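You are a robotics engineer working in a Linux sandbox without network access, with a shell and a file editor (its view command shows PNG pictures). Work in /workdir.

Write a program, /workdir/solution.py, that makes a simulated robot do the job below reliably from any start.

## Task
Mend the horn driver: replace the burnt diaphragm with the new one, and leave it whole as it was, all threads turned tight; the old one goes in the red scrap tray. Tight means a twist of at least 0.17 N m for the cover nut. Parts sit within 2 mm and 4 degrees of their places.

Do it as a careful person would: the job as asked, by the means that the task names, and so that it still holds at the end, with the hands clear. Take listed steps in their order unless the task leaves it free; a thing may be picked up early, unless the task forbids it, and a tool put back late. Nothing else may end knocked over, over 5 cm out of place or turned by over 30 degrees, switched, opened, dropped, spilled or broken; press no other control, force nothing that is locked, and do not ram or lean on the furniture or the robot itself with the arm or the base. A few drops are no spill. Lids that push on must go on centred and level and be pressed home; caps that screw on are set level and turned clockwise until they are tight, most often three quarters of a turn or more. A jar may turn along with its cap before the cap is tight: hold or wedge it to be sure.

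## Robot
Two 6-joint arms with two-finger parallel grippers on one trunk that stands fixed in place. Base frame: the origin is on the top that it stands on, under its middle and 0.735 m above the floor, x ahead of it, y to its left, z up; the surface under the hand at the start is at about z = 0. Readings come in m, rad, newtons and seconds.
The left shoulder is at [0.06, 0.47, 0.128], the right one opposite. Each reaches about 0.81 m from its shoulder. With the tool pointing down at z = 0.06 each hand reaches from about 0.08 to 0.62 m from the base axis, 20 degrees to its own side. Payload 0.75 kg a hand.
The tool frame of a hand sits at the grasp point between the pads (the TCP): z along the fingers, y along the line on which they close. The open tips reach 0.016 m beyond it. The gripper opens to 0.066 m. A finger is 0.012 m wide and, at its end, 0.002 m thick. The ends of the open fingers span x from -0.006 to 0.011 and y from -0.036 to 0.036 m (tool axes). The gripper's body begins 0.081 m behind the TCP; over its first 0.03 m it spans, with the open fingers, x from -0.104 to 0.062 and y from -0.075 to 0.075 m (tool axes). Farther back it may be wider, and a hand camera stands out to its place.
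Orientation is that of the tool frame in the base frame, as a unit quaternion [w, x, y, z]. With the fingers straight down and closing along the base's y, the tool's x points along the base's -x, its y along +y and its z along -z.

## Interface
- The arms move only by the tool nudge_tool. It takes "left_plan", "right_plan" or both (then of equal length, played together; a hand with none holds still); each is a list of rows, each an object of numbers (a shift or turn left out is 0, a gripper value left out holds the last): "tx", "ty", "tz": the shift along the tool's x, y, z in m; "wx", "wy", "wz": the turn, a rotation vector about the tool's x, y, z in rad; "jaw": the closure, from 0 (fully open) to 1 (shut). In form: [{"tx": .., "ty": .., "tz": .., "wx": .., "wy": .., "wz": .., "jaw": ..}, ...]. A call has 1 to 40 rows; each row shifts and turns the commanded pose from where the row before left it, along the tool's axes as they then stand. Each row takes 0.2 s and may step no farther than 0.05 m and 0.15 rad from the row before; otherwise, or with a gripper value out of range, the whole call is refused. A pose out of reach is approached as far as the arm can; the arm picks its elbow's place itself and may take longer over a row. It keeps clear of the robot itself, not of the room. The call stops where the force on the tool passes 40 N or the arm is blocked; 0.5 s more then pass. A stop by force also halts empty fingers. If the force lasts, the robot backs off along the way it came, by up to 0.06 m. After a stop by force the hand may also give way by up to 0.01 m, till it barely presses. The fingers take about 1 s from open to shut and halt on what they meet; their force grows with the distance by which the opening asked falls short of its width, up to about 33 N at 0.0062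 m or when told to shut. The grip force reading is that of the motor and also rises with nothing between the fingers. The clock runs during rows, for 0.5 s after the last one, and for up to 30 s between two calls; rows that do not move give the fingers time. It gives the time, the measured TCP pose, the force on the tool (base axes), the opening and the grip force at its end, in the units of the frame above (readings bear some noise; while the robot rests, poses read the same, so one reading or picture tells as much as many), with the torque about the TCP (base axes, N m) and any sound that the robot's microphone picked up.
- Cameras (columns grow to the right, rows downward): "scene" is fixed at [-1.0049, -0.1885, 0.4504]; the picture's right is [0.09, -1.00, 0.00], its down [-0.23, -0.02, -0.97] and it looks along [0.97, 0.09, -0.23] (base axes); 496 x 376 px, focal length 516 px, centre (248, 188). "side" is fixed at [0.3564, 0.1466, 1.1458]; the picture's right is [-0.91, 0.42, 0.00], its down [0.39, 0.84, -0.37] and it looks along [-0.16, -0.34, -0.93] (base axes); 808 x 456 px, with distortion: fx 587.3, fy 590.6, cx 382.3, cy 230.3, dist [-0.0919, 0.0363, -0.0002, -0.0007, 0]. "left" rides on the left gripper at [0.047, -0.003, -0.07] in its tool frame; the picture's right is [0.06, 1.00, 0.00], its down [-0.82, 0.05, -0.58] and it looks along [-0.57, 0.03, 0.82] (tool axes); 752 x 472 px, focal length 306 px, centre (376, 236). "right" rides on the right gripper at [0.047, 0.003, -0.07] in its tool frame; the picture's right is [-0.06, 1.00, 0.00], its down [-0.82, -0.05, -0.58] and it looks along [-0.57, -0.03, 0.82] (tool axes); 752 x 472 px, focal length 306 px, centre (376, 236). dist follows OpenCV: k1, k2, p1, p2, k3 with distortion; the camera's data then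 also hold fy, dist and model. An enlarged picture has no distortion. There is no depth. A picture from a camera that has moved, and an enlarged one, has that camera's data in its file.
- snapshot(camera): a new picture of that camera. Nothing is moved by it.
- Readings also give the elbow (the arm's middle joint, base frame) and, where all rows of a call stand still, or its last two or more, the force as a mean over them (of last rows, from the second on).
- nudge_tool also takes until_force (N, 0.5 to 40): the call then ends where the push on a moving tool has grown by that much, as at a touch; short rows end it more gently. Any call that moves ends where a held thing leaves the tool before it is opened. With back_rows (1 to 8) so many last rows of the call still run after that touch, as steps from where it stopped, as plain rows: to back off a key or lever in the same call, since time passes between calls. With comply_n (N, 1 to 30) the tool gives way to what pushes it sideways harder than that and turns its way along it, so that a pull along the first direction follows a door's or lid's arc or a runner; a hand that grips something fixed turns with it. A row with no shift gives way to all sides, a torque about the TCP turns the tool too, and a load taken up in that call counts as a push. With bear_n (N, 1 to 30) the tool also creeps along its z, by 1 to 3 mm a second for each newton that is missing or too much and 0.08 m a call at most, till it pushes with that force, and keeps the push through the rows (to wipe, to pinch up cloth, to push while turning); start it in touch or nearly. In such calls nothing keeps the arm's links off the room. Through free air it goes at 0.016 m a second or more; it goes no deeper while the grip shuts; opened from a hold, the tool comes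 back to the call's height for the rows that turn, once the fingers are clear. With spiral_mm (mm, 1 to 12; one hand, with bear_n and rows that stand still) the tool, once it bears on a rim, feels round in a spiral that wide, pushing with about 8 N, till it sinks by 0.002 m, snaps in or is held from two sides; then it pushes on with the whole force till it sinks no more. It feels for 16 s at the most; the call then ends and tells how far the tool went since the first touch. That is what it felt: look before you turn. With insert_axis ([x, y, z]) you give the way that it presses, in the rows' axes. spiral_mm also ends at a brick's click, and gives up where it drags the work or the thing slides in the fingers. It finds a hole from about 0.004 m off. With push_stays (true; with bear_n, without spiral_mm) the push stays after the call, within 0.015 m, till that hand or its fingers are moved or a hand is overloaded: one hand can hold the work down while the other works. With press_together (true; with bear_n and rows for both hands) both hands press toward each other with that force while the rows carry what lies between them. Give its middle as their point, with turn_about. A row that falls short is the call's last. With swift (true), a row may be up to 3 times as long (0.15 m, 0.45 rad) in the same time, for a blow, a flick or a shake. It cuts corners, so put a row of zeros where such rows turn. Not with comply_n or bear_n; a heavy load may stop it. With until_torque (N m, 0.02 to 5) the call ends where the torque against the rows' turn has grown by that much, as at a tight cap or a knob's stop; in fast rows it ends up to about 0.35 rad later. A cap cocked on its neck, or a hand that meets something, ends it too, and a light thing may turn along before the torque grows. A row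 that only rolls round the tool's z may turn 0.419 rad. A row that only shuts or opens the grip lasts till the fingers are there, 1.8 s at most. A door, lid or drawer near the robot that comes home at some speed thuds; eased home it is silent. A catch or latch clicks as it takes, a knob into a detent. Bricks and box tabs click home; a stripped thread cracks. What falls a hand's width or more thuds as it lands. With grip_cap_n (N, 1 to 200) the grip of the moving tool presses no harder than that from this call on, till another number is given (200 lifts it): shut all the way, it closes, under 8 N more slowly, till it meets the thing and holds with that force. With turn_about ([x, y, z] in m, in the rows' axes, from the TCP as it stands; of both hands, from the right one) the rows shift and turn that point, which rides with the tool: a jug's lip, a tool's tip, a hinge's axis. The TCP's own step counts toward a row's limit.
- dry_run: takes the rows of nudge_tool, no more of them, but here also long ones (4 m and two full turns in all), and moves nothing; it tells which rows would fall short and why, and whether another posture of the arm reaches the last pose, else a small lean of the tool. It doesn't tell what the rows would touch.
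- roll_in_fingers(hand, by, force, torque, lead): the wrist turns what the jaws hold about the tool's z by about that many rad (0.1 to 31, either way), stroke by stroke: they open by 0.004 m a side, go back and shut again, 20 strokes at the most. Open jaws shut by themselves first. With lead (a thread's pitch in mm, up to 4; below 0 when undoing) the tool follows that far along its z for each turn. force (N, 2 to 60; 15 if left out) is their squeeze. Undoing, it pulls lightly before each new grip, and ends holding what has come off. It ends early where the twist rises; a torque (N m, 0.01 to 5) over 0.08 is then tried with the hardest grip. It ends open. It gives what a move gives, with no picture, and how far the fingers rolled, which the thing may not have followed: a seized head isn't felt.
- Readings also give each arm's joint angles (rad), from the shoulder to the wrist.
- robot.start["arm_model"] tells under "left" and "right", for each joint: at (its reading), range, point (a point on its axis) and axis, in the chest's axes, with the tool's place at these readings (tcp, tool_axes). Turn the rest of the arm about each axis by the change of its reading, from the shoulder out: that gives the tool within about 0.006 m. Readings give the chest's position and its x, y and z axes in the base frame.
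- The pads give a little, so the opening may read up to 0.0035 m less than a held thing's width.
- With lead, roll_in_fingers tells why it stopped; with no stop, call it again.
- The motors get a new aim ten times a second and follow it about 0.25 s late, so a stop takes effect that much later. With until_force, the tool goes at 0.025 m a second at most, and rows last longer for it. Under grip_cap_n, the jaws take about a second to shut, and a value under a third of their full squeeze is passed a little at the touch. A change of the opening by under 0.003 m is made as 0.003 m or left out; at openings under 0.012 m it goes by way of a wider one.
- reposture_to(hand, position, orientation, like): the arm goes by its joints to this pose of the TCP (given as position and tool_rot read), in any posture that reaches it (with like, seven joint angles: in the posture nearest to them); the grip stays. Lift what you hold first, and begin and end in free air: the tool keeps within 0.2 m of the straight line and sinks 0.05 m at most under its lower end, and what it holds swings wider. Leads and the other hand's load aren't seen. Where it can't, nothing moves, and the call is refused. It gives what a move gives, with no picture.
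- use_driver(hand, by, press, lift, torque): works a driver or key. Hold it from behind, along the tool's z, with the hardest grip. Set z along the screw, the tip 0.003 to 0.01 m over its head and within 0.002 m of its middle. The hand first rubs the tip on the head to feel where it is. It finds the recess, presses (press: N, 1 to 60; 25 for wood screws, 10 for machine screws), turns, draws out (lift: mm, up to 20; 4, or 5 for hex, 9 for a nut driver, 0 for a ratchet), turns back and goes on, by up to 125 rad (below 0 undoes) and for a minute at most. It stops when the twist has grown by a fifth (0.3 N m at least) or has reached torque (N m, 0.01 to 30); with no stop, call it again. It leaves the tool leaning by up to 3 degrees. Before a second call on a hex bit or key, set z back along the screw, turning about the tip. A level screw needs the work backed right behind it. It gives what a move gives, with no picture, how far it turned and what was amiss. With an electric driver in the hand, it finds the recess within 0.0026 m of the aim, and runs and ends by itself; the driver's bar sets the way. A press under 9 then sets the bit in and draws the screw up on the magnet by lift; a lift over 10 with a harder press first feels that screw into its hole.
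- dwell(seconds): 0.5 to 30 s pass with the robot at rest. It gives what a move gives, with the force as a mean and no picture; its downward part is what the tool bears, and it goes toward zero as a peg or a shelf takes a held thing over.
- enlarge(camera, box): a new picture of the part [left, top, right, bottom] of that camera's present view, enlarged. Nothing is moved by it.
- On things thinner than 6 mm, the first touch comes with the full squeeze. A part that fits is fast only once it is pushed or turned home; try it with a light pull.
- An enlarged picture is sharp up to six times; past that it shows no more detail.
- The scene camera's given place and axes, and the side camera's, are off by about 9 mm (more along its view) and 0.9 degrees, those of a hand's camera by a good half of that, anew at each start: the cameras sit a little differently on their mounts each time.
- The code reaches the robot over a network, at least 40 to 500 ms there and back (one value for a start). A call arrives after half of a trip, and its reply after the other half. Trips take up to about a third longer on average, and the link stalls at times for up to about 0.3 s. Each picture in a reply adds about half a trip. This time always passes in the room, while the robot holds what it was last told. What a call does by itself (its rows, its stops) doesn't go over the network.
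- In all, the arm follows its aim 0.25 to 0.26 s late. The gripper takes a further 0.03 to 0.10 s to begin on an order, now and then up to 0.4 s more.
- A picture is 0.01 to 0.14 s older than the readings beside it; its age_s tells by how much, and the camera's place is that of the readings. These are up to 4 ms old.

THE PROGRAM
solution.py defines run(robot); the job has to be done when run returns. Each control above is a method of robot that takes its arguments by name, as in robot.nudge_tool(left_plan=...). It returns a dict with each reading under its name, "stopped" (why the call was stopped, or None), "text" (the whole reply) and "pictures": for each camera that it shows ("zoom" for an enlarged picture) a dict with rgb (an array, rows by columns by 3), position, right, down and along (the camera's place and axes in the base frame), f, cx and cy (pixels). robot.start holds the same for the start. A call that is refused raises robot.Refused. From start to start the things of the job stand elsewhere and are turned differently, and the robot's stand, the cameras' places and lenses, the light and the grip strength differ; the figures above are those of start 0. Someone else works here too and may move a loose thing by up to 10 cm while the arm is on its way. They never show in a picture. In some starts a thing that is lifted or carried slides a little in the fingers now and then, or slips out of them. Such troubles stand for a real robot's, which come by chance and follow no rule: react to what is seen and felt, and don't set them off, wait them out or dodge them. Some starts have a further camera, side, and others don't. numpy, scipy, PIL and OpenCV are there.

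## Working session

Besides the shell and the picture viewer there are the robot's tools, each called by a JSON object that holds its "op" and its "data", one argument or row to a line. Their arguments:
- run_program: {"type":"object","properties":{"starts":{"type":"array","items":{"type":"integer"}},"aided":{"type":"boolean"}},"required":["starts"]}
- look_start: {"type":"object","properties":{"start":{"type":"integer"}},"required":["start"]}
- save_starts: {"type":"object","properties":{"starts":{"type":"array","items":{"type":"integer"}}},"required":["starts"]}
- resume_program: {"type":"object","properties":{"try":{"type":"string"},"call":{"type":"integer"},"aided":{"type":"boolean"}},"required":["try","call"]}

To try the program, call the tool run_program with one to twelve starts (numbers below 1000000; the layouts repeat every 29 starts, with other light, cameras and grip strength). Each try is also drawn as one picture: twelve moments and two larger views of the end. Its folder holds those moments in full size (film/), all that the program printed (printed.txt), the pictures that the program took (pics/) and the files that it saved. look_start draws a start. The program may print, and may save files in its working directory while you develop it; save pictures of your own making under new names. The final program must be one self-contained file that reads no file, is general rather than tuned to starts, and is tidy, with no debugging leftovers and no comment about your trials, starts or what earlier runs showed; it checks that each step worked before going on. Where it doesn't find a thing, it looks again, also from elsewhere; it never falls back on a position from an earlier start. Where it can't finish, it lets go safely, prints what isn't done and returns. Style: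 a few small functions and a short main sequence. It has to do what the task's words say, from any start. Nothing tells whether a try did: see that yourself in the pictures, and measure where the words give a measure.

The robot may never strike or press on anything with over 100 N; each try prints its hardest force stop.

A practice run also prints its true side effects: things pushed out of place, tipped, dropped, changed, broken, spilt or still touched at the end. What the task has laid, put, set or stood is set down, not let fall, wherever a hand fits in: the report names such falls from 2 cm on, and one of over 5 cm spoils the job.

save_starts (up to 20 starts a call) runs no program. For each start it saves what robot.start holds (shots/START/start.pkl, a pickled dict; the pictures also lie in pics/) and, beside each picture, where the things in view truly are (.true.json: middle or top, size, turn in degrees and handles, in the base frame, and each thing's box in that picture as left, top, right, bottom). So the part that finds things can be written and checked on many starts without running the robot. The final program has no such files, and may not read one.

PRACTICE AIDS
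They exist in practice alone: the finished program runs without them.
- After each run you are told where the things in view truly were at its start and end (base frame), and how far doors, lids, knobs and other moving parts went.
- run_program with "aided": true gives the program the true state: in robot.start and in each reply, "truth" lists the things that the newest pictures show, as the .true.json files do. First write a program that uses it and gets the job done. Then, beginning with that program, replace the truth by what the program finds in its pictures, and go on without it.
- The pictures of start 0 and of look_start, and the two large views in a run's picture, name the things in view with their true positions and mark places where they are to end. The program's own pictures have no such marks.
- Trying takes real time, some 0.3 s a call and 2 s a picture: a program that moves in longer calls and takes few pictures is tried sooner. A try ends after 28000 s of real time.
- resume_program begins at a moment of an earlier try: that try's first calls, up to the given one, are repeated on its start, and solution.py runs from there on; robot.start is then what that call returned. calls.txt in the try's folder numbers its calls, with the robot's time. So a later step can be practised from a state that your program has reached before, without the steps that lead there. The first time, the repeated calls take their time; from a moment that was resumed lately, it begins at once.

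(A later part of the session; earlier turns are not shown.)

```bash
cd /workdir && cat src/c_bench.py
```

```text
# ---------------------------------------------------------------- what is where

CARRY, HIGH = 125 * MM, 310 * MM                          # heights that clear the driver, and the leaflet too
LOOKOUTS = [(0.13, -0.2), (0.15, -0.36), (0.28, -0.2), (0.3, -0.4), (0.22, -0.02), (0, -0.25)]
CELL = 5 * MM
CELLS = grid(0.6, 0, CELL).reshape(-1, round(len(grid(0.6, 0, CELL)) ** 0.5), 3)


def cells_of(points):
    columns, rows = np.moveaxis(((points - CELLS[0, 0]) / CELL).round().astype(int)[..., :2], -1, 0)
    return rows.clip(0, len(CELLS) - 1), columns.clip(0, len(CELLS) - 1)


def relief(solids):
    """The height of these solids over each cell of the table."""
    heights = np.zeros(CELLS.shape[:2])
    for x, y, radius, _, top in solids:
        heights = np.maximum(heights, top * (norm(CELLS[..., :2] - (x, y), axis=2) < radius))
    return heights


class Bench:
    """The driver, its parts and the room around them, as the hand's camera has seen them."""

    def __init__(self, hand):
        self.hand, self.held, self.grasp, self.askew = hand, None, None, False
        self.driver = Part("driver", DRIVER, is_red, (10, 86), 180)
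        self.tray = Part("scrap tray", TRAY, is_red, (42, 10), 180)
        self.cover = Part("cover", COVER, is_red, (11, 26), 180, 58, 10)
        self.old = Part("burnt diaphragm", DIAPHRAGM, is_brown, (22.5, 15), 0, 50, 10.5)
        self.new = Part("new diaphragm", DIAPHRAGM, is_blue, (22.5, 15), 0, 50, 10.5)
        self.nuts = [Part(f"{which} nut", NUT, is_metal, (8, 13), 30, 24.2, 4) for which in ("first", "second")]
        self.parts = [self.tray, self.cover, self.old, self.new, *self.nuts]
        self.clutter = np.zeros(CELLS.shape[:2])

    @property
    def load(self):
        """The pose of the held part."""
        return self.hand.pose @ self.grasp

    def over_driver(self, frame):
        return offset(frame, self.driver.place)[0] < 60 * MM

    def solids(self, without=()):
        """The solids of the driver's body and of the parts that lie about."""
        things = [(part.model, part.place) for part in self.parts if part not in (*without, self.held)]
        things = [placed(*thing) for thing in [(BODY, self.driver.place), *things] if thing[1] is not None]
        return np.vstack([STAND.solids[:0]] + [thing.solids for thing in things])

    def look(self):
        """A picture, by which the grasp on a held part and, over the driver, the hand's pose are mended."""
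        view = self.hand.look()
        if self.held:
            self.check_grasp(view)
        if self.over_driver(self.hand.pose) and not self.sight_driver(view):
            raise Trouble("the driver is not to be seen under the hand")
        return view

    def check_grasp(self, view):
        part, guess = self.held, self.load
        if self.hand.gap < part.width / 2:
            raise Slipped(f"the {part.name} slipped out")
        seen, match = view.locate(part.model, guess, 4, 4, spread(5, 5, 3, 2), part.yaws[norm(part.yaws, axis=1) < 0.3])
        for lean in turns(self.hand.pose[:3, 1], 24, 8) if match < 0.75 else ():
            trial = view.locate(part.model, moved(guess, np.r_[0, 0, 0, lean]), 12, 10, spread(10, 10, 6, 2))
            seen, match = max((seen, match), trial, key=lambda result: result[1])
        self.askew = match < 0.5 or tilt(hand_down((0, 0, 0), 0) @ inv(self.hand.pose) @ seen) > 12 * DEG
        if not self.askew:
            self.grasp = inv(self.hand.pose) @ seen
        for x, _, radius, foot, top in part.model.solids:
            view.mask(carried(seen, np.vstack([rim(radius, z, x, 16)[:, :3] for z in (foot, top)])), 5)

    def sight_driver(self, view):
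        """Mend the hand's pose by the driver's body, which is bolted down; tell whether it was seen."""
        place = self.driver.place
        body = Shape(BODY.edges, placed(Shape(BODY.edges, self.solids()), inv(place)).solids)
        seen, match = view.locate(body, place, 4, 2, spread(3, 3, 0.7, 0.7))
        if match < 0.85:
            wide = view.locate(body, place, 24, 10, spread(15, 10, 3, 3), turns(UP, 6, 2))
            seen, match = wide if wide[1] > match + 0.05 else (seen, match)
        if match > 0.55:
            self.hand.correct(view, seen, place)
        return match > 0.55

    def sees(self, part, view, reach):
        """Tell whether the part is within so many mm of its place, and note where it is."""
        seen, match = view.locate(part.model, part.place, reach, min(reach, 6), spread(reach, 5, 2, 2), part.yaws)
        shown, painted = view.coloured(part.colour, carried(seen, part.paint))
        found = match > 0.6 and painted.sum() >= 0.6 * shown.sum()
        if found:
            part.place = seen
        return found

    def candidates(self, part, view):
        """Places on the table or the driver that show the part's colour amid bare table or known things."""
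        places = grid(0.35, 0, 2.5 * MM) + (*view.camera[:2, 3], 0)
        places[:, 2] = self.footing(part, places)
        places = places[view.coloured(part.colour, places[:, None] + part.paint)[1].mean(1) > 0.6]
        around = places[:, None] + rim(part.radius + 12 * MM, 0, count=12)[:, :3]
        shown, bare = view.coloured(is_table, around)
        known = shown & (relief(self.solids([part]))[cells_of(around)] > 0)
        return places[(bare | known).sum(1) > 0.4 * shown.sum(1)]

    def footing(self, part, places):
        """How high the part would stand at these places."""
        return relief(self.solids([part, *[other for other in self.parts if not other.sits]]))[cells_of(places)]

    def sightings(self, part, view, depth):
        """Merit and pose of the best few fits of the part anywhere in the picture, its height known to so many mm."""
        places = self.candidates(part, view)
        twins = [nut.place for nut in self.nuts if part in self.nuts and nut is not part]
        for _ in range(4):
            if len(places) == 0:
                return
            guess = view.search(part.model, pose(places[0]), places - places[0], turns(UP, part.period // 2, 6))
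            seen, match = view.locate(part.model, guess, 6, depth, spread(20, depth, 4, 2), turns(UP, 6, 2))
            standing = abs(offset(seen, guess)[1]) < (depth + 8) * MM and tilt(seen) < 9 * DEG
            if match > 0.62 and standing and all(offset(seen, twin)[0] > 20 * MM for twin in twins):
                yield match * len(view.outline(part.model, seen)[0]) / len(view.unhidden(part.model, seen)), seen
            places = places[norm(places - guess[:3, 3], axis=1) > 30 * MM]

    def spot(self, part, views, depth=6):
        """The part's likeliest pose in these pictures, or None; the better it shows, the fewer of them are used."""
        best, best_merit = None, 0.48
        for count, view in enumerate(views):
            for merit, seen in self.sightings(part, view, depth):
                if merit > 0.85:
                    return seen
                if merit > best_merit:
                    best, best_merit = seen, merit
            if best is not None and best_merit > 0.8 - 0.1 * count:
                break
        return best

    def viewpoints(self, middle, height, back):
        """Pictures of the bench around this pose, looking each way from so far back."""
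        for yaw in yaw_of(self.hand.pose) + np.arange(6) * 60 * DEG:
            goal = hand_down(carried(yawed((*middle[:2, 3], height), yaw), (-back, 0, 0)), yaw)
            if self.reachable(goal) and self.crowding(self.ground(), goal, OPEN) == 0:
                self.travel(goal)
                view = self.hand.look()
                self.sight_driver(view)
                yield view

    def find(self, part, views=()):
        """Look for a part in these pictures and then from elsewhere, and note where it is."""
        last = self.driver.place if part.place is None else part.place
        rounds = [self.viewpoints(last, *ring) for ring in ((0.18, 0.07), (HIGH, 0.07), (HIGH, -0.08))]
        seen = self.spot(part, chain(views, *rounds))
        if seen is None:
            raise Trouble(f"the {part.name} is not to be found")
        yaw = yaw_of(last) + wrap(2 * (yaw_of(seen) - yaw_of(last))) / 2
        part.place = yawed((*seen[:2, 3], self.footing(part, seen[:3, 3])), yaw)

    def find_driver(self):
        calibrated = False
        self.hand.jaws(OPEN)
        for lookout in LOOKOUTS:
            self.hand.travel(hand_down((*lookout, HIGH), 0), HIGH)
            calibrated = calibrated or self.hand.calibrate()
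            view = self.hand.look()
            seen = self.spot(self.driver, [view], 20) if calibrated else None
            if seen is not None:
                self.driver.place = yawed((*seen[:2, 3], 0), yaw_of(seen))
                return self.hand.correct(view, seen, self.driver.place)
        raise Trouble("the driver is not to be found")

    def square_up(self):
        """Place the driver by two sights of it from apart, since positions read truer than angles."""
        place, read, local = self.driver.place, [], []
        yaw = bearing(place[:2, 3] - self.hand.shoulder)
        for back in (180 * MM, 30 * MM):
            self.hand.travel(hand_down(carried(yawed((*place[:2, 3], HIGH), yaw), (-back, 0, 0)), yaw), HIGH)
            view = self.hand.look()
            if not self.sight_driver(view):
                raise Trouble("the driver is not to be seen again")
            read.append(self.hand.reading[:3, 3])
            local.append(carried(inv(place), self.hand.pose[:3, 3]))
        yaw = bearing(read[1] - read[0]) - bearing(local[1] - local[0])
        self.driver.place = yawed((*carried(yawed(read[1], yaw), -local[1])[:2], 0), yaw)
        self.hand.correct(view, place, self.driver.place)

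    def survey(self):
        """Find the driver, the new diaphragm and the tray, and map whatever else stands on the table."""
        self.find_driver()
        self.square_up()
        for part, seat in zip((self.old, self.cover, *self.nuts), (DIAPHRAGM_SEAT, COVER_SEAT, *NUT_SEATS)):
            part.place, part.seat = self.driver.place @ seat, self.driver.place @ seat
        self.new.seat = self.old.seat
        views = list(self.viewpoints(self.driver.place, HIGH, 70 * MM))
        self.map_clutter(views)
        for part in (self.new, self.tray):
            self.find(part, views)
        self.map_clutter(views)

    def map_clutter(self, views):
        """Take what is neither bare table nor a known thing for something tall with steep sides."""
        shown, bare = np.any([view.coloured(is_table, CELLS) for view in views], 0)
        known = relief(np.vstack([self.solids(), STAND.solids])) > 0
        free = bare | (distance_transform_edt(~known) * CELL < 20 * MM)
        taken = cv2.morphologyEx((shown & ~free).astype(np.uint8), cv2.MORPH_OPEN, np.ones((3, 3))) > 0
        taken = distance_transform_edt(~taken) < distance_transform_edt(~free)
        self.clutter = np.minimum(distance_transform_edt(taken) * CELL * 3, HIGH - 40 * MM)

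    def ground(self, without=()):
        return np.maximum(self.clutter, relief(np.vstack([self.solids(without), STAND.solids])))

    def crowding(self, ground, tool, gap):
        """How deep the hand at this pose would dip into things, the more so the nearer to them it is."""
        points = carried(tool, hand_underside(gap))
        ring = rim(1, 0, count=8)[:, :3]
        return sum(weight * (ground[cells_of(points[:, None] + margin * ring)] - points[:, 2:]).clip(0).mean()
                   for margin, weight in ((3 * MM, 30), (10 * MM, 5), (20 * MM, 1)))

    def travel(self, goal):
        """Go to the goal by the lowest way that has room."""
        ground, start, step = self.ground(), self.hand.pose, self.hand.crossing(goal)

        def cost(height):
            way = [raised(moved(start, share * step), height - start[2, 3]) for share in np.linspace(0, 1, 12)]
            return sum(self.crowding(ground, tool, self.hand.gap) for tool in way) + 0.01 * height
        self.hand.travel(goal, min(np.linspace(CARRY, HIGH, 6), key=cost))

    def reachable(self, tool):
        return 0.17 < norm(tool[:2, 3] - self.hand.shoulder) < 0.52 and abs(self.hand.wrist(tool)) < 2.8 \
            and norm(tool[:2, 3]) > 60 * MM

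    def roomiest(self, place, yaws, gap, liked, without):
        """Of these yaws of the hand at this place, the one with most room, and else the nearest to the liked one."""
        ground = self.ground([without])

        def cost(yaw):
            tool = hand_down(place, yaw)
            return (abs(self.hand.wrist(tool)) > 2.8) + self.crowding(ground, tool, gap) + 1e-5 * abs(wrap(yaw - liked))
        return min(yaws, key=cost)

    def free_spot(self, part, yaw):
        """The nearest place on the table with room for the part and for the hand that sets it down."""
        ground = self.ground()
        room = distance_transform_edt(ground == 0) * CELL - part.radius
        costs = norm(CELLS[..., :2] - self.hand.pose[:2, 3], axis=2) + 6 * (35 * MM - room).clip(0)
        spots = CELLS.reshape(-1, 3)[costs.ravel().argsort()[:600:3]]

        def cost(spot):
            tool = hand_down(spot + (0, 0, part.grip + TIP), yaw)
            return costs[cells_of(spot)] + 100 * self.crowding(ground, tool, part.width + 12 * MM) \
                + (not self.reachable(tool))
        return min(spots, key=cost)
```

```bash
cd /workdir && cat src/d_job.py; cat src/z_dev.py src/t8.py; cat off.py
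```

```text
# ---------------------------------------------------------------- taking and setting down

def opening(part):
    return min(part.width + 12 * MM, OPEN)


def grip_pose(part, yaw, height=0):
    return hand_down(part.place[:3, 3] + (0, 0, height + part.grip + TIP), yaw)


def grip_yaw(bench, part):
    """On the driver the fingers close across the line of the studs; elsewhere wherever they have most room."""
    if bench.over_driver(part.place):
        yaws = yaw_of(bench.driver.place) + np.array([0, np.pi])
    else:
        yaws = yaw_of(part.place) + np.arange(0, 360, part.period or 15) * DEG
    return bench.roomiest(grip_pose(part, 0)[:3, 3], yaws, opening(part), yaw_of(bench.hand.pose), part)


def reach_for(bench, part):
    """Put the open fingers around the part, sighting it on the way down and finding it anew if it has gone."""
    hand = bench.hand
    hand.jaws(opening(part))
    for _ in range(5):
        yaw = grip_yaw(bench, part)
        bench.travel(grip_pose(part, yaw, 40 * MM))
        for height, reach in ((18 * MM, 15), (0, 5), (0, 4)):
            view = bench.look()
            if not bench.sees(part, view, reach):
                break
            hand.go(grip_pose(part, yaw, height), 3 * MM if height else 0.8 * MM, pace=6 * MM)
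        else:
            return
        hand.go(grip_pose(part, yaw, 60 * MM))
        bench.find(part, [bench.look()])
    raise Trouble(f"the {part.name} cannot be reached")


def grip(bench, part):
    hand = bench.hand
    hand.jaws(0)
    if abs(hand.gap - part.width) > 4 * MM:
        raise Slipped(f"the {part.name} is not between the fingers")
    bench.held, bench.grasp = part, inv(hand.pose) @ part.place


def note_seat(part):
    """Keep where a seated part is seen, so that the camera's bias cancels when it is put back."""
    if part.sits:
        part.seat[:3, 3] += (part.place - part.seat)[:3, 3].clip(-0.8 * MM, 0.8 * MM)


def take(bench, part):
    reach_for(bench, part)
    note_seat(part)
    grip(bench, part)
    bench.hand.rise(20 * MM, pace=4 * MM)
    bench.look()


def holding(bench, place, height=0):
    """The hand's pose that holds its part so high over this place."""
    return raised(place, height) @ inv(bench.grasp)


def facing(bench, spot, yaw):
    """The held part standing level on this spot, turned as it is when the hand has this yaw."""
    return yawed(spot, yaw - yaw_of(inv(bench.grasp)))


def release(bench, gap):
    bench.held.place, bench.held = bench.load, None
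    bench.hand.jaws(gap)


def set_down(bench, place):
    """Stand the held part on this place below the hand, and see that it stays."""
    hand, part = bench.hand, bench.held
    hand.go(holding(bench, place, 8 * MM), pace=10 * MM)
    bench.look()
    hand.toward(holding(bench, place, -1.5 * MM), pace=2 * MM, touching=True)
    release(bench, opening(part))
    hand.rise(40 * MM, pace=8 * MM)
    if not bench.sees(part, bench.look(), 6):
        raise Slipped(f"the {part.name} did not stay where it was put")


def park(bench):
    yaw = yaw_of(bench.hand.pose)
    place = facing(bench, bench.free_spot(bench.held, yaw), yaw)
    bench.travel(holding(bench, place, 30 * MM))
    set_down(bench, place)


def scrap(bench):
    hand, tray = bench.hand, bench.tray
    for _ in range(4):
        yaws = yaw_of(tray.place) + np.array([0.5, -0.5]) * np.pi
        yaw = bench.roomiest(tray.place[:3, 3] + (0, 0, 30 * MM), yaws, OPEN, yaw_of(hand.pose), tray)
        bench.travel(holding(bench, facing(bench, tray.place[:3, 3], yaw), 70 * MM))
        view = bench.look()
        if bench.sees(tray, view, 15):
            return set_down(bench, facing(bench, tray.place[:3, 3] + (0, 0, 4 * MM), yaw))
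        bench.find(tray, [view])
    raise Trouble("the scrap tray cannot be reached")


def sight_load(bench):
    bench.look()
    if bench.askew:
        raise Slipped(f"the {bench.held.name} sits askew in the fingers")


def sink(bench, place, lead_in):
    """Lower the held part in short steps, centring it by sight before each; tell whether it got down."""
    hand, heights = bench.hand, [np.inf, np.inf]
    for _ in range(24):
        sight_load(bench)
        beside, above = offset(bench.load, place)
        print('      sink', fmt(step_between(place, bench.load)), hand.reply['right_ft_force'], hand.lag * 1e3)
        if above < 0.8 * MM:
            return beside < 1.5 * MM
        if beside < 0.7 * MM or not lead_in < above < lead_in + 6 * MM:
            if heights[-2] - above < 1 * MM:
                break
            heights.append(above)
            above = max(above - 4 * MM, -1 * MM)
        hand.check(hand.shift(hand.eased(raised(place, above), bench.load), pace=2 * MM))
    return False


def lower_onto(bench, place, lead_in):
    """Bring the held part down onto its place on the driver; lift it again if it lands beside."""
    hand = bench.hand
    for _ in range(4):
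        bench.travel(holding(bench, place, lead_in + 16 * MM))
        sight_load(bench)
        way_up = hand.eased(raised(hand.pose, lead_in + 7 * MM))
        hand.go(moved(holding(bench, place), way_up), pace=3 * MM)
        if sink(bench, place, lead_in):
            return
    raise Trouble(f"the {bench.held.name} does not go onto its seat")


def install(bench, lead_in):
    """Seat the held part on the driver, let go and see that it sits."""
    part, spot = bench.held, bench.held.seat[:3, 3]
    yaws = yaw_of(holding(bench, part.seat) if part.period else part.seat) + np.array([0, np.pi])
    yaw = bench.roomiest(spot + (0, 0, 25 * MM), yaws, bench.hand.gap, yaws[0], None)
    lower_onto(bench, facing(bench, spot, yaw), lead_in)
    release(bench, opening(part))
    bench.hand.rise(25 * MM, pace=6 * MM)
    if not (bench.sees(part, bench.look(), 6) and part.sits):
        raise Slipped(f"the {part.name} does not sit on its seat")


# ---------------------------------------------------------------- the nuts

PITCH, THREAD = 1 * MM, 6 * MM                            # a nut rises so far in a turn, and until it is free
SWING, NUT_GAP = 30 * DEG, 33 * MM                        # the fingers' room beside the cover
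TWIST = 0.26                                              # N m beyond the wrist's friction, well over the 0.17 asked


def stroke(way):
    """Rows that turn a nut by a sixth of a turn, clockwise for way 1, and bring the open fingers back."""
    turn = [{"wz": way * SWING / 1.5, "tz": way * PITCH / 18}] * 3
    return [{"jaw": 1}, *turn, {}, {"jaw": 1 - NUT_GAP / OPEN}] + [{"wz": -way * SWING / 1.5}] * 3


def nut_yaw(bench, nut):
    """The middle of the hand's swing at this nut: camera outward, unless the wrist would run out."""
    yaws = yaw_of(nut.seat) + np.array([0, np.pi])
    return min(yaws, key=lambda yaw: max(abs(bench.hand.wrist(hand_down(nut.seat[:3, 3], yaw))) + SWING, 2.8))


def gauge(bench, nut):
    """How high the nut stands over its seat."""
    for reach in (4, 8):
        if bench.sees(nut, bench.look(), reach) and offset(nut.place, nut.seat)[0] < 3 * MM:
            return offset(nut.place, nut.seat)[1]
    raise Slipped(f"the {nut.name} is not on its stud")


def straddle(bench, nut, swing):
    goal = grip_pose(nut, nut_yaw(bench, nut) + swing)
    if not bench.hand.near(goal, 1.5 * MM, 3 * DEG):
        bench.hand.go(goal, 0.8 * MM, pace=6 * MM)


def spin(bench, nut, way, count):
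    """Turn the nut by so many strokes, and give its height then."""
    straddle(bench, nut, way * SWING)
    bench.hand.check(bench.hand.play(stroke(way) * count))
    return gauge(bench, nut)


def unscrew(bench, nut):
    """Undo the nut by a good turn more than it takes to rise off its thread, and lift it from the stud."""
    hand, yaw = bench.hand, nut_yaw(bench, nut) + SWING
    hand.jaws(NUT_GAP)
    bench.travel(grip_pose(nut, yaw, 50 * MM))
    for height in (16 * MM, 0):
        bench.look()
        hand.go(grip_pose(nut, yaw, height), 3 * MM if height else 1.5 * MM, pace=6 * MM)
    gauge(bench, nut)
    note_seat(nut)
    if not any(spin(bench, nut, -1, 4) > THREAD - 0.6 * PITCH for _ in range(14)):
        raise Trouble(f"the {nut.name} does not come undone")
    for _ in range(2):
        spin(bench, nut, -1, 4)
    straddle(bench, nut, -SWING)
    grip(bench, nut)
    hand.play([{"wz": -SWING / 1.5}] * 3, touching=True)
    hand.check(hand.shift(hand.eased(raised(hand.pose, 8 * MM)), pace=2 * MM))
    hand.rise(12 * MM, pace=4 * MM)
    bench.look()


def screw_on(bench):
    """Set the held nut on its stud, run it nearly down and tighten it."""
    hand, nut = bench.hand, bench.held
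    lower_onto(bench, facing(bench, nut.seat[:3, 3] + (0, 0, THREAD), nut_yaw(bench, nut) + SWING), 2 * MM)
    hand.play([{"wz": SWING / 1.5}] * 3, touching=True)
    release(bench, NUT_GAP)
    height = gauge(bench, nut)
    for _ in range(14):
        count = min(4, int(6 * (height / PITCH - 0.5)))
        if count < 1:
            return tighten(bench, nut)
        height = spin(bench, nut, 1, count)
    raise Trouble(f"the {nut.name} does not run down")


def twist_after(hand, turn):
    hand.play([{"wz": turn}], touching=True)
    return hand.twist


def tighten(bench, nut):
    """Turn on by feel, in smaller steps once the nut bites, until it holds against the full twist."""
    hand, end = bench.hand, nut_yaw(bench, nut) - SWING
    for _ in range(12):
        straddle(bench, nut, SWING + 4 * DEG)
        friction = np.mean([twist_after(hand, 1.5 * DEG) for _ in range(5)][1:])
        hand.jaws(0)
        felt = [0, 0]
        while np.mean(felt[-2:]) < TWIST and wrap(yaw_of(hand.pose) - end) > 4 * DEG and len(felt) < 40:
            felt.append(twist_after(hand, (2 if felt[-1] > 0.07 else 7) * DEG) - friction)
        print('felt', round(friction, 3), np.array(felt))
        hand.jaws(NUT_GAP)
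        if abs(gauge(bench, nut)) < 0.7 * MM and np.mean(felt[-2:]) >= TWIST:
            return hand.rise(40 * MM, pace=8 * MM)
    raise Trouble(f"the {nut.name} does not get tight")


# ---------------------------------------------------------------- the job

def fetch(bench, part):
    on_stud = part in bench.nuts and offset(part.place, part.seat)[0] < 3 * MM
    (unscrew if on_stud else take)(bench, part)


def recover(bench, part):
    """Set down a part that sits badly in the fingers, or find one that has left them."""
    hand = bench.hand
    if bench.held and hand.gap > part.width / 2:
        return park(bench)
    if bench.held and hand.pose[2, 3] > part.place[2, 3] + 70 * MM or offset(hand.pose, part.place)[0] > 20 * MM:
        part.place = yawed((*hand.pose[:2, 3], 0), yaw_of(part.place))
    bench.held = None
    hand.rise(max(CARRY - hand.pose[2, 3], 0))
    hand.jaws(OPEN)
    view = bench.look()
    if not bench.sees(part, view, 15):
        bench.find(part, [view])


def move(bench, part, deliver):
    """Fetch a part and deliver it; if it slips on the way, take it up again."""
    for attempt in range(6):
        try:
            if attempt:
                recover(bench, part)
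            fetch(bench, part)
            return deliver(bench)
        except Slipped as slip:
            print(slip)
    raise Trouble(f"the {part.name} keeps slipping")


def inspect(bench):
    """See from above that cover and nuts are in their places."""
    for part in (bench.cover, *bench.nuts):
        bench.travel(grip_pose(part, yaw_of(bench.hand.pose), 55 * MM))
        if not (bench.sees(part, bench.look(), 6) and part.sits):
            raise Trouble(f"the {part.name} is not in its place")


def withdraw(bench):
    """Set down what is still held and take the hand clear."""
    hand = bench.hand
    with suppress(Trouble):
        if bench.held:
            park(bench)
    if bench.held:
        hand.toward(raised(hand.pose, -hand.pose[2, 3]), pace=10 * MM, until_force=10)
        release(bench, opening(bench.held))
    hand.toward(raised(hand.pose, 0.22 - min(hand.pose[2, 3], 0.22)))


def steps(bench):
    moves = [(f"take off the {nut.name}", nut, park) for nut in bench.nuts]
    moves += [("take off the cover", bench.cover, park),
              ("scrap the burnt diaphragm", bench.old, scrap),
              ("fit the new diaphragm", bench.new, partial(install, lead_in=7 * MM)),
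              ("put the cover on", bench.cover, partial(install, lead_in=14 * MM))]
    moves += [(f"tighten the {nut.name}", nut, screw_on) for nut in bench.nuts]
    return [("find the parts", bench.survey), *[(name, partial(move, bench, *how)) for name, *how in moves],
            ("check the driver", partial(inspect, bench))]


def run(robot):
    bench = Bench(Hand(robot))
    todo = steps(bench)
    try:
        while todo:
            todo[0][1]()
            todo.pop(0)
        print("The driver is mended.")
    except (Trouble, robot.Refused) as trouble:
        print(f"Gave up, because {trouble}. Not done: {', '.join(name for name, _ in todo)}.")
    withdraw(bench)


# ---- development only
import pickle, time, sys, traceback
np.set_printoptions(precision=2, suppress=True, linewidth=170)
class Spy:
    def __init__(s, robot):
        s.robot, s.start, s.Refused, s.log, s.base, s.views, s.fits = robot, robot.start, robot.Refused, [('start', {}, robot.start)], 0, [], []
    def __getattr__(s, name):
        def call(**kw):
            r = getattr(s.robot, name)(**kw); s.log.append((name, kw, {k: v for k, v in r.items() if k != 'pictures'}))
            if name == 'nudge_tool' and (r['stopped'] or extra(r)): print('  !', s.n, r['stopped'], extra(r), r['right_ft_force'], r['right_finger_gap'])
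            return r
        return call
    @property
    def n(s): return s.base + len(s.log) - 1
    def save(s):
        pickle.dump([(a, b, {k: v for k, v in r.items() if k != 'pictures'}) for a, b, r in s.log], open('log.pkl', 'wb'))
        s.pack(0); pickle.dump(s.views, open('views.pkl', 'wb'))
    def pack(s, keep):
        for i, v in enumerate(s.views[:len(s.views) - keep]):
            if isinstance(v, dict): continue
            d = {k: x for k, x in v.__dict__.items() if k not in ('slopes', 'grain', 'rgb', 'masked')}
            d['png'] = cv2.imencode('.png', v.rgb)[1]; d['mask'] = cv2.imencode('.png', v.masked)[1]; s.views[i] = d
_look = Hand.look
def _spy_look(self, *a, **k):
    v = _look(self, *a, **k); r = self.robot
    v.k, v.truth, v.gap, v.mount, v.camera0, v.fits = r.n, r.log[-1][2].get('truth'), self.gap, self.mount, v.camera, []; r.views.append(v); r.pack(2); return v
Hand.look = _spy_look
def mname(m):
    for n in ('COVER', 'NUT', 'DIAPHRAGM', 'TRAY', 'DRIVER'):
        if m.edges.shape == globals()[n].edges.shape and np.allclose(m.edges, globals()[n].edges): return n
    return 'BODY' if m.edges.shape == BODY.edges.shape else 'other'
QUIET = False
_locate = View.locate
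def _spy_locate(self, model, guess, flat, *a, **k):
    f, m = _locate(self, model, guess, flat, *a, **k); who = sys._getframe(1).f_code.co_name
    if hasattr(self, 'fits'): self.fits.append((mname(model), inv(self.camera) @ f, m, who))
    if not QUIET and (who != 'sight_driver' or m < 0.65): print('   ', getattr(self, 'k', ''), who, mname(model), flat, round(m, 2), fmt(step_between(guess, f)), 'at', f[:3, 3]*1e3)
    return f, m
View.locate = _spy_locate
def fmt(step): return f"{step[:3]*1e3} mm {step[3:]/DEG} deg"
def state(hand, tag='', ref=None):
    r = hand.reply
    print(hand.robot.n, tag, 't', r['time_s'], fmt(step_between(ref, hand.pose)) if ref is not None else hand.pose[:3,3]*1e3, 'yaw', round(yaw_of(hand.pose)/DEG), 'F', r['right_ft_force'], 'gap', r['right_finger_gap'], 'err', fmt(hand.error))
def extra(r): return [l for l in r['text'].split('\n') if not l.startswith(("left", "right", "chest", "time_s", "stops so far", "stopped in"))] or ''
def truth(robot, name):
    for n, kw, r in robot.log[::-1]:
        if r.get('truth'): return [(t.get('centre'), t['yaw'], t.get('tilt'), t.get('foot_top_z')) for t in r['truth'] if t['name'] == name]
def trace(owner, name):
    get, put = (owner.get, owner.__setitem__) if isinstance(owner, dict) else (partial(getattr, owner), partial(setattr, owner))
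    f = get(name)
    def g(*a, **k):
        hand = a[0] if isinstance(a[0], Hand) else a[0].hand
        try: out = f(*a, **k)
        except Exception as e:
            state(hand, f'{name} RAISED {e!r}'); raise
        state(hand, name + ' ' + ' '.join(x.name for x in a if isinstance(x, Part)) + ('' if out is None or isinstance(out, (np.ndarray, View)) else f' -> {round(out*1e3, 2) if isinstance(out, float) else out}')); return out
    put(name, g)
def keep(bench, tag):
    hand = bench.hand; robot = hand.robot; print('CHECKPOINT', tag, robot.n)
    data = lambda o: {k: v for k, v in o.__dict__.items() if isinstance(v, (np.ndarray, dict, float, int, tuple, type(None)))}
    start = {k: v for k, v in robot.start.items()}
    h = data(hand); h['reply'] = {k: v for k, v in hand.reply.items() if k != 'pictures'}
    pickle.dump(dict(hand=h, start=start, n=robot.n, bench=data(bench), parts={p.name: {k: v for k, v in data(p).items() if k not in ('model', 'paint', 'period', 'width', 'grip')} for p in [bench.driver] + bench.parts}), open(f'ck_{tag}.pkl', 'wb'))
def restore(robot, run, tag):
    s = pickle.load(open(f'/workdir/runs/{run}/ck_{tag}.pkl', 'rb'))
    robot.start, robot.base = s['start'], s['n']
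    hand = Hand(robot); hand.__dict__.update(s['hand']); bench = Bench(hand); bench.__dict__.update(s['bench'])
    for p in [bench.driver] + bench.parts: p.__dict__.update(s['parts'][p.name])
    bench.new.seat = bench.old.seat
    return bench
def run(robot):
    spy = Spy(robot); out = sys.stdout; sys.stdout = open('trace.txt', 'w')
    try: main(spy)
    except Exception: traceback.print_exc(file=sys.stdout)
    finally:
        spy.save(); sys.stdout.close(); sys.stdout = out
        L = open('trace.txt').read().split('\n')
        print('\n'.join([l[:150] for l in L if 'RAISED' in l or l.startswith(('  !', 'the '))][:8] + [l[:150] for l in L if l.startswith('=====')][-1:] + L[-2:]))
RESUME = None
def main(robot):
    for n in ('find_driver', 'square_up', 'find', 'travel'): trace(Bench, n)
    for n in ('reach_for', 'grip', 'set_down', 'lower_onto', 'install', 'gauge', 'unscrew', 'tighten', 'release', 'recover'): trace(globals(), n)
    bench = restore(robot, RESUME[0], RESUME[1]) if RESUME else Bench(Hand(robot))
    try:
        for k, (name, step) in enumerate(steps(bench)):
            if RESUME and k <= RESUME[1]: continue
            print('=====', k, name, 'real', round(time.time() - T0), 'cpu', round(time.process_time())); step(); keep(bench, k)
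    except Exception: traceback.print_exc(file=sys.stdout); withdraw(bench); print('FAILED', name); return
    withdraw(bench); print('ALL DONE')
T0 = time.time()
import sys,pickle,glob
src=''.join(open(f).read() for f in ['src/a_core.py','src/b_hand.py']+sorted(glob.glob('src/[c-s]_*.py'))+['src/z_dev.py'])
exec(src)
def views(run):
    out={}
    for d in pickle.load(open(f'runs/{run}/views.pkl','rb')):
        v=View.__new__(View); v.__dict__.update(d); v.rgb=cv2.imdecode(d['png'],1); v.masked=cv2.imdecode(d['mask'],0); out[v.k]=v
    return out
def log(run): return pickle.load(open(f'runs/{run}/log.pkl','rb'))
class Fake: pass
def bench_of(run,tag): return restore(Fake(),run,tag)
def draw(v,items=None,gamma=1,scale=1):
    im=(255*(v.rgb[...,::-1]/255.)**gamma).astype(np.uint8)
    if scale!=1: im=cv2.resize(im,None,fx=scale,fy=scale,interpolation=cv2.INTER_CUBIC)
    txt=''
    if items is None:
        items=[(globals()[n],v.camera@f) for n,f,m,w in v.fits if n!='other']; txt=' '.join(f'{n[:3]}{m:.2f}' for n,f,m,w in v.fits)
    for k,it in enumerate(items):
        u=v.outline(*it)[1] if isinstance(it,tuple) else v.pixels(it)
        for a in np.round((u+.5)*scale-.5).astype(int): cv2.circle(im,tuple(map(int,a)),1,[(0,255,0),(0,0,255),(255,255,0),(255,0,255),(0,255,255)][k%5],-1)
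    cv2.putText(im,f'{v.k} {txt}',(5,20),0,.7,(0,255,255),2)
    return im
def sheet(ims,cols=2,scale=1,name='v/a.png'):
    ims=[cv2.resize(i,None,fx=scale,fy=scale,interpolation=cv2.INTER_AREA) for i in ims]
    h=max(i.shape[0] for i in ims); w=max(i.shape[1] for i in ims); o=np.zeros((h*-(-len(ims)//cols),w*cols,3),np.uint8)
    for k,i in enumerate(ims): o[k//cols*h:k//cols*h+i.shape[0],k%cols*w:k%cols*w+i.shape[1]]=i
    cv2.imwrite(name,o)
def ground_pic(b,scale=3):
    g=b.ground(); im=cv2.applyColorMap((np.sqrt(g/0.4).clip(0,1)*255).astype(np.uint8),cv2.COLORMAP_JET)
    im=im[10:170,90:239]
    return cv2.resize(np.ascontiguousarray(im[::-1]),None,fx=scale,fy=scale,interpolation=cv2.INTER_NEAREST)
```

```bash
cd /workdir && ls runs | tail -30; cat /tmp/sl.py; grep -h '  !' runs/021_*/trace.txt | cut -c1-330 | head -20; cat /tmp/mon.txt | tail -3; nproc; free -g
```

```text
014_start7
015_start0
015_start7
016_start0
016_start26
016_start7
017_start0
017_start1
017_start18
017_start2
017_start26
017_start3
017_start4
017_start7
018_start4
019_start4
020_start31
020_start41
020_start52
020_start63
020_start74
020_start85
021_start107
021_start31
021_start41
021_start52
021_start63
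021_start74
021_start85
021_start96
exec(open('off.py').read())
import sys
for run in sys.argv[1:]:
    L=log(run); V=views(run); print('---',run)
    # truth of the held thing relative to the camera between consecutive pictures while the jaws stay shut
    prev=None
    for k,(n,kw,r) in enumerate(L):
        if n=='nudge_tool':
            if any('jaw' in x for x in kw['right_plan']): prev=None; gk=k
            if r['stopped']: print(k,'STOP',r['stopped'][:70],'gap',r['right_finger_gap'],'t',r['time_s'],'since grip',round(r['time_s']-L[gk][2]['time_s'],1),'z',r['right_position'][2],'rows',len(kw['right_plan']))
        if k in V:
            fs=[(m,n,f) for n,f,m,w in V[k].fits if w=='check_grasp']
            if fs:
                m,nm,f=max(fs,key=lambda x:x[0]); g=V[k].mount@f
                if prev is not None:
                    d=step_between(prev,g)
                    if norm(d[:3])>0.0012 or norm(d[3:5])>3*DEG: print(k,nm,round(m,2),'slide',fmt(d),'gap',V[k].gap)
                prev=g
  ! 71 stopped in row 4 (right hand): the held thing left the tool; the commanded pose is now the measured one ['stopped in row 4 (right hand): the held thing left the tool; the commanded pose is now the measured one'] [0.4, 0.9, -0.4] 0.0
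  ! 186 stopped in row 1 (right hand): the held thing left the tool; the commanded pose is now the measured one ['stopped in row 1 (right hand): the held thing left the tool; the commanded pose is now the measured one'] [0.2, 2.4, -2.5] 0.024
  ! 191 stopped in row 4 (right hand): the force on the tool changed by as much as was asked; the commanded pose now lies on the row's line, as far along as the tool got ["stopped in row 4 (right hand): the force on the tool changed by as much as was asked; the commanded pose now lies on the row's line, as far along as the tool 
  ! 130 stopped in row 6 (right hand): the held thing left the tool; the commanded pose is now the measured one ['stopped in row 6 (right hand): the held thing left the tool; the commanded pose is now the measured one'] [1.3, 3.8, 1.2] 0.0
  ! 142 stopped in row 1 (right hand): the force on the tool passed its limit at 40 N (the readings are from after the stop); the commanded pose is now the measured one ['stops so far: 1, the hardest at 40 N', 'stopped in row 1 (right hand): the force on the tool passed its limit at 40 N (the readings are from after the stop); t
  ! 143 None ['stops so far: 1, the hardest at 40 N'] [0.0, -0.2, -3.8] 0.0302
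  ! 144 None ['stops so far: 1, the hardest at 40 N'] [1.3, 1.7, -1.6] 0.0659
  ! 146 None ['stops so far: 1, the hardest at 40 N'] [-0.6, 0.9, -0.1] 0.0359
  ! 147 None ['stops so far: 1, the hardest at 40 N'] [0.3, 0.5, 2.6] 0.0359
  ! 149 None ['stops so far: 1, the hardest at 40 N'] [0.4, 1.3, 2.6] 0.0359
  ! 151 None ['stops so far: 1, the hardest at 40 N'] [0.4, -0.2, 8.6] 0.0362
  ! 152 None ['stops so far: 1, the hardest at 40 N'] [-0.9, -2.3, 2.3] 0.0359
  ! 153 None ['stops so far: 1, the hardest at 40 N'] [-1.0, -1.5, 4.2] 0.0359
  ! 154 None ['stops so far: 1, the hardest at 40 N'] [-2.5, -2.1, 3.2] 0.0359
  ! 156 None ['stops so far: 1, the hardest at 40 N'] [-1.2, -2.9, 0.6] 0.0362
  ! 157 None ['stops so far: 1, the hardest at 40 N'] [-1.4, -0.2, 2.9] 0.0359
  ! 158 None ['stops so far: 1, the hardest at 40 N'] [-1.0, -1.2, 2.1] 0.0224
  ! 159 None ['stops so far: 1, the hardest at 40 N'] [-0.7, -0.3, -5.6] 0.0224
  ! 161 None ['stops so far: 1, the hardest at 40 N'] [0.8, 0.3, -4.8] 0.0224
  ! 162 stopped in row 1 (right hand): the held thing left the tool; the commanded pose is now the measured one ['stops so far: 1, the hardest at 40 N', 'stopped in row 1 (right hand): the held thing left the tool; the commanded pose is now the measured one'] [-0.6, -2.0, -1.0] 0.0
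11:34:14 568 0.02 0.14 0.23 4/124 17704
11:34:34 348 0.08 0.15 0.23 2/117 17718
11:34:54 349 0.06 0.14 0.23 2/117 17773
2
               total        used        free      shared  buff/cache   available
Mem:               3           0           3           0           0           3
Swap:              0           0           0
```

```bash
cd /workdir && for d in runs/021_*; do echo == $d; grep -nE ' find |RAISED|=====' $d/trace.txt | cut -c1-140; done | head -150
```

```text
== runs/021_start107
1:===== 0 find the parts real 0 cpu 1
15:27 find new diaphragm t 60.3 [ 71.32 -74.01 310.32] yaw 14 F [0.4, -6.4, -4.6] gap 0.066 err [ 3.52 -2.91  3.82] mm [-1.56  4.38 -2.29] d
24:27 find scrap tray t 60.3 [ 71.32 -74.01 310.32] yaw 14 F [0.4, -6.4, -4.6] gap 0.066 err [ 3.52 -2.91  3.82] mm [-1.56  4.38 -2.29] deg
26:===== 1 take off the first nut real 114 cpu 34
54:71 unscrew RAISED Slipped('the part slipped out') t 200.4 [106.86 -28.4  116.87] yaw -14 F [0.4, 0.9, -0.4] gap 0.0 err [-1.14  0.8   5.0
76:===== 2 take off the second nut real 386 cpu 46
111:===== 3 take off the cover real 630 cpu 49
127:186 travel RAISED Trouble('the hand met something') t 463.2 [138.22 -58.03 128.29] yaw 136 F [0.2, 2.4, -2.5] gap 0.024 err [-1.68  2.37
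130:    print('=====', k, name, 'real', round(time.time() - T0), 'cpu', round(time.process_time())); step(); keep(bench, k)
150:190 set_down RAISED Slipped('the cover slipped out') t 469.5 [ -38.58 -220.83   33.59] yaw 136 F [0.6, 0.5, 2.3] gap 0.0 err [-1.68  2.3
== runs/021_start31
1:===== 0 find the parts real 0 cpu 0
15:25 find new diaphragm t 59.1 [ 79.13 -86.19 308.11] yaw 15 F [0.0, -6.9, -5.1] gap 0.0659 err [ 1.63 -3.79 -1.99] mm [-0.26  3.82  1.39] 
24:25 find scrap tray t 59.1 [ 79.13 -86.19 308.11] yaw 15 F [0.0, -6.9, -5.1] gap 0.0659 err [ 1.63 -3.79 -1.99] mm [-0.26  3.82  1.39] deg
26:===== 1 take off the first nut real 128 cpu 34
63:===== 2 take off the second nut real 371 cpu 38
98:===== 3 take off the cover real 597 cpu 42
126:===== 4 scrap the burnt diaphragm real 672 cpu 49
156:200 find scrap tray t 485.6 [ 368.77 -249.19  178.39] yaw 166 F [-4.4, -3.6, -1.8] gap 0.048 err [ 2.47  6.61 -2.81] mm [ 3.49  3.23 -0.
165:===== 5 fit the new diaphragm real 801 cpu 61
208:===== 6 put the cover on real 905 cpu 67
233:===== 7 tighten the first nut real 977 cpu 70
306:===== 8 tighten the second nut real 1387 cpu 78
361:===== 9 check the driver real 1754 cpu 83
366:    print('=====', k, name, 'real', round(time.time() - T0), 'cpu', round(time.process_time())); step(); keep(bench, k)
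== runs/021_start41
1:===== 0 find the parts real 0 cpu 1
11:28 find new diaphragm t 49.4 [  84.07 -103.08  309.25] yaw 20 F [-1.0, -4.3, -3.3] gap 0.066 err [-0.53 -0.78 -0.55] mm [ 2.86 -0.47  3.1
20:28 find scrap tray t 49.4 [  84.07 -103.08  309.25] yaw 20 F [-1.0, -4.3, -3.3] gap 0.066 err [-0.53 -0.78 -0.55] mm [ 2.86 -0.47  3.1 ] 
22:===== 1 take off the first nut real 86 cpu 15
57:===== 2 take off the second nut real 300 cpu 19
92:===== 3 take off the cover real 515 cpu 22
106:===== 4 scrap the burnt diaphragm real 575 cpu 24
122:===== 5 fit the new diaphragm real 643 cpu 26
149:===== 6 put the cover on real 726 cpu 29
156:230 find cover t 522.6 [ -78.24 -166.98  179.65] yaw -45 F [1.7, -4.7, -1.7] gap 0.0657 err [-2.84  3.32  1.85] mm [2.59 0.93 3.2 ] deg
199:===== 7 tighten the first nut real 859 cpu 37
260:===== 8 tighten the second nut real 1259 cpu 42
315:===== 9 check the driver real 1628 cpu 48
320:    print('=====', k, name, 'real', round(time.time() - T0), 'cpu', round(time.process_time())); step(); keep(bench, k)
== runs/021_start52
1:===== 0 find the parts real 0 cpu 0
18:27 find new diaphragm t 63.8 [  74.34 -109.64  310.21] yaw 21 F [0.6, 8.3, 3.8] gap 0.066 err [  1.74 -13.34  -3.39] mm [-0.2  -2.07  0.3
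24:27 find scrap tray t 63.8 [  74.34 -109.64  310.21] yaw 21 F [0.6, 8.3, 3.8] gap 0.066 err [  1.74 -13.34  -3.39] mm [-0.2  -2.07  0.32] 
26:===== 1 take off the first nut real 129 cpu 31
61:===== 2 take off the second nut real 369 cpu 39
96:===== 3 take off the cover real 624 cpu 45
118:160 find cover t 481.7 [  71.51 -100.65  179.02] yaw 14 F [0.2, -3.4, -1.5] gap 0.0658 err [  1.21 -12.75  -1.98] mm [-0.54 -2.29  1.12]
139:===== 4 scrap the burnt diaphragm real 797 cpu 75
169:===== 5 fit the new diaphragm real 867 cpu 80
254:===== 6 put the cover on real 1059 cpu 90
317:===== 7 tighten the first nut real 1177 cpu 103
372:===== 8 tighten the second nut real 1583 cpu 114
433:===== 9 check the driver real 2078 cpu 122
438:    print('=====', k, name, 'real', round(time.time() - T0), 'cpu', round(time.process_time())); step(); keep(bench, k)
== runs/021_start63
1:===== 0 find the parts real 0 cpu 0
15:25 find new diaphragm t 61.2 [ 148.55 -145.49  307.67] yaw 3 F [-2.5, -5.8, -5.3] gap 0.0659 err [-0.75 -1.39 -0.63] mm [ 1.8   0.48 -0.8
17:25 find scrap tray t 61.2 [ 148.55 -145.49  307.67] yaw 3 F [-2.5, -5.8, -5.3] gap 0.0659 err [-0.75 -1.39 -0.63] mm [ 1.8   0.48 -0.84] 
19:===== 1 take off the first nut real 127 cpu 31
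58:===== 2 take off the second nut real 377 cpu 37
93:===== 3 take off the cover real 633 cpu 46
115:156 find cover t 480.5 [ 150.87 -164.13  181.14] yaw 16 F [2.6, 6.0, 2.2] gap 0.0659 err [-1.13  0.07  0.14] mm [ 1.74  0.4  -1.24] deg
129:===== 4 scrap the burnt diaphragm real 785 cpu 73
159:===== 5 fit the new diaphragm real 860 cpu 78
204:===== 6 put the cover on real 977 cpu 83
273:===== 7 tighten the first nut real 1085 cpu 102
334:===== 8 tighten the second nut real 1500 cpu 111
383:===== 9 check the driver real 1835 cpu 117
388:    print('=====', k, name, 'real', round(time.time() - T0), 'cpu', round(time.process_time())); step(); keep(bench, k)
== runs/021_start74
1:===== 0 find the parts real 0 cpu 0
11:30 find new diaphragm t 60.1 [ 82.14 -92.14 309.17] yaw 18 F [0.4, -5.4, -4.7] gap 0.0659 err [ 0.64 -1.34  1.17] mm [0.7  2.8  4.62] deg
20:30 find scrap tray t 60.1 [ 82.14 -92.14 309.17] yaw 18 F [0.4, -5.4, -4.7] gap 0.0659 err [ 0.64 -1.34  1.17] mm [0.7  2.8  4.62] deg
22:===== 1 take off the first nut real 100 cpu 17
57:===== 2 take off the second nut real 327 cpu 21
87:130 travel RAISED Slipped('the part slipped out') t 428.0 [ 168.71 -207.09  128.65] yaw 164 F [1.3, 3.8, 1.2] gap 0.0 err [1.11 1.71 1.25
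94:133 find second nut t 431.3 [ 168.51 -207.39  128.75] yaw 164 F [0.9, 2.4, 0.6] gap 0.0656 err [1.11 1.71 1.25] mm [0.72 2.42 3.16] deg
102:142 grip RAISED Slipped('the second nut is not between the fingers') t 447.1 [ 170.51 -259.39   17.15] yaw 167 F [0.7, -0.7, -1.4] gap 0
136:162 set_down RAISED Slipped('the part slipped out') t 478.8 [ 171.41 -259.69   54.15] yaw 171 F [-0.6, -2.0, -1.0] gap 0.0 err [1.11 1.7
142:165 find second nut t 482.6 [ 171.11 -259.99  126.25] yaw 171 F [0.0, -0.9, -2.3] gap 0.0659 err [1.11 1.71 1.25] mm [0.72 2.42 3.16] de
188:===== 3 take off the cover real 703 cpu 34
220:===== 4 scrap the burnt diaphragm real 773 cpu 36
268:===== 5 fit the new diaphragm real 846 cpu 42
317:===== 6 put the cover on real 935 cpu 44
375:===== 7 tighten the first nut real 1031 cpu 48
397:330 travel RAISED Slipped('the part slipped out') t 758.4 [  21.74 -137.28  123.13] yaw -55 F [-0.6, 0.9, 0.6] gap 0.0 err [0.74 1.62 1.
398:330 lower_onto RAISED Slipped('the part slipped out') t 758.4 [  21.74 -137.28  123.13] yaw -55 F [-0.6, 0.9, 0.6] gap 0.0 err [0.74 1.6
605:===== 8 tighten the second nut real 1521 cpu 54
655:526 lower_onto RAISED Slipped('the second nut sits askew in the fingers') t 1113.5 [ 191.51 -102.9   105.17] yaw 162 F [2.0, 7.2, -0.2] 
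715:555 lower_onto RAISED Slipped('the second nut sits askew in the fingers') t 1163.1 [ 182.12 -104.45  108.11] yaw 165 F [-0.8, -0.7, 1.2]
774:583 lower_onto RAISED Slipped('the second nut sits askew in the fingers') t 1210.8 [ 184.28 -103.57  113.9 ] yaw 166 F [0.4, 1.3, 1.6] g
837:608 lower_onto RAISED Slipped('the second nut sits askew in the fingers') t 1256.9 [ 189.49 -103.85  106.38] yaw 165 F [1.7, 7.0, 0.2] g
893:633 lower_onto RAISED Slipped('the second nut sits askew in the fingers') t 1300.9 [ 183.18 -103.01  108.87] yaw 165 F [0.7, 1.2, 2.1] g
958:660 lower_onto RAISED Slipped('the second nut sits askew in the fingers') t 1347.3 [ 193.97 -103.67  105.62] yaw 165 F [0.0, 0.3, 3.2] g
962:    print('=====', k, name, 'real', round(time.time() - T0), 'cpu', round(time.process_time())); step(); keep(bench, k)
== runs/021_start85
1:===== 0 find the parts real 0 cpu 0
11:22 find new diaphragm t 46.5 [ 142.63 -147.05  309.75] yaw 4 F [0.9, 6.8, 4.0] gap 0.066 err [-0.27 -0.25 -1.35] mm [-0.05 -1.4  -2.97] d
16:22 find scrap tray t 46.5 [ 142.63 -147.05  309.75] yaw 4 F [0.9, 6.8, 4.0] gap 0.066 err [-0.27 -0.25 -1.35] mm [-0.05 -1.4  -2.97] deg
18:===== 1 take off the first nut real 79 cpu 13
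53:===== 2 take off the second nut real 315 cpu 18
88:===== 3 take off the cover real 557 cpu 22
102:===== 4 scrap the burnt diaphragm real 631 cpu 24
118:===== 5 fit the new diaphragm real 709 cpu 25
143:===== 6 put the cover on real 807 cpu 28
172:===== 7 tighten the first nut real 905 cpu 31
231:===== 8 tighten the second nut real 1352 cpu 38
285:===== 9 check the driver real 1768 cpu 44
290:    print('=====', k, name, 'real', round(time.time() - T0), 'cpu', round(time.process_time())); step(); keep(bench, k)
== runs/021_start96
1:===== 0 find the parts real 0 cpu 1
15:25 find new diaphragm t 57.3 [ 142.44 -153.17  311.17] yaw 8 F [1.0, 5.3, 4.2] gap 0.0659 err [ 2.94  1.13 -2.53] mm [-0.9  -2.9   0.36] 
20:25 find scrap tray t 57.3 [ 142.44 -153.17  311.17] yaw 8 F [1.0, 5.3, 4.2] gap 0.0659 err [ 2.94  1.13 -2.53] mm [-0.9  -2.9   0.36] deg
22:===== 1 take off the first nut real 102 cpu 26
59:===== 2 take off the second nut real 339 cpu 34
94:===== 3 take off the cover real 570 cpu 37
115:===== 4 scrap the burnt diaphragm real 634 cpu 42
131:===== 5 fit the new diaphragm real 698 cpu 44
160:===== 6 put the cover on real 793 cpu 47
196:===== 7 tighten the first nut real 881 cpu 53
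261:===== 8 tighten the second nut real 1296 cpu 62
322:===== 9 check the driver real 1683 cpu 69
327:    print('=====', k, name, 'real', round(time.time() - T0), 'cpu', round(time.process_time())); step(); keep(bench, k)
```

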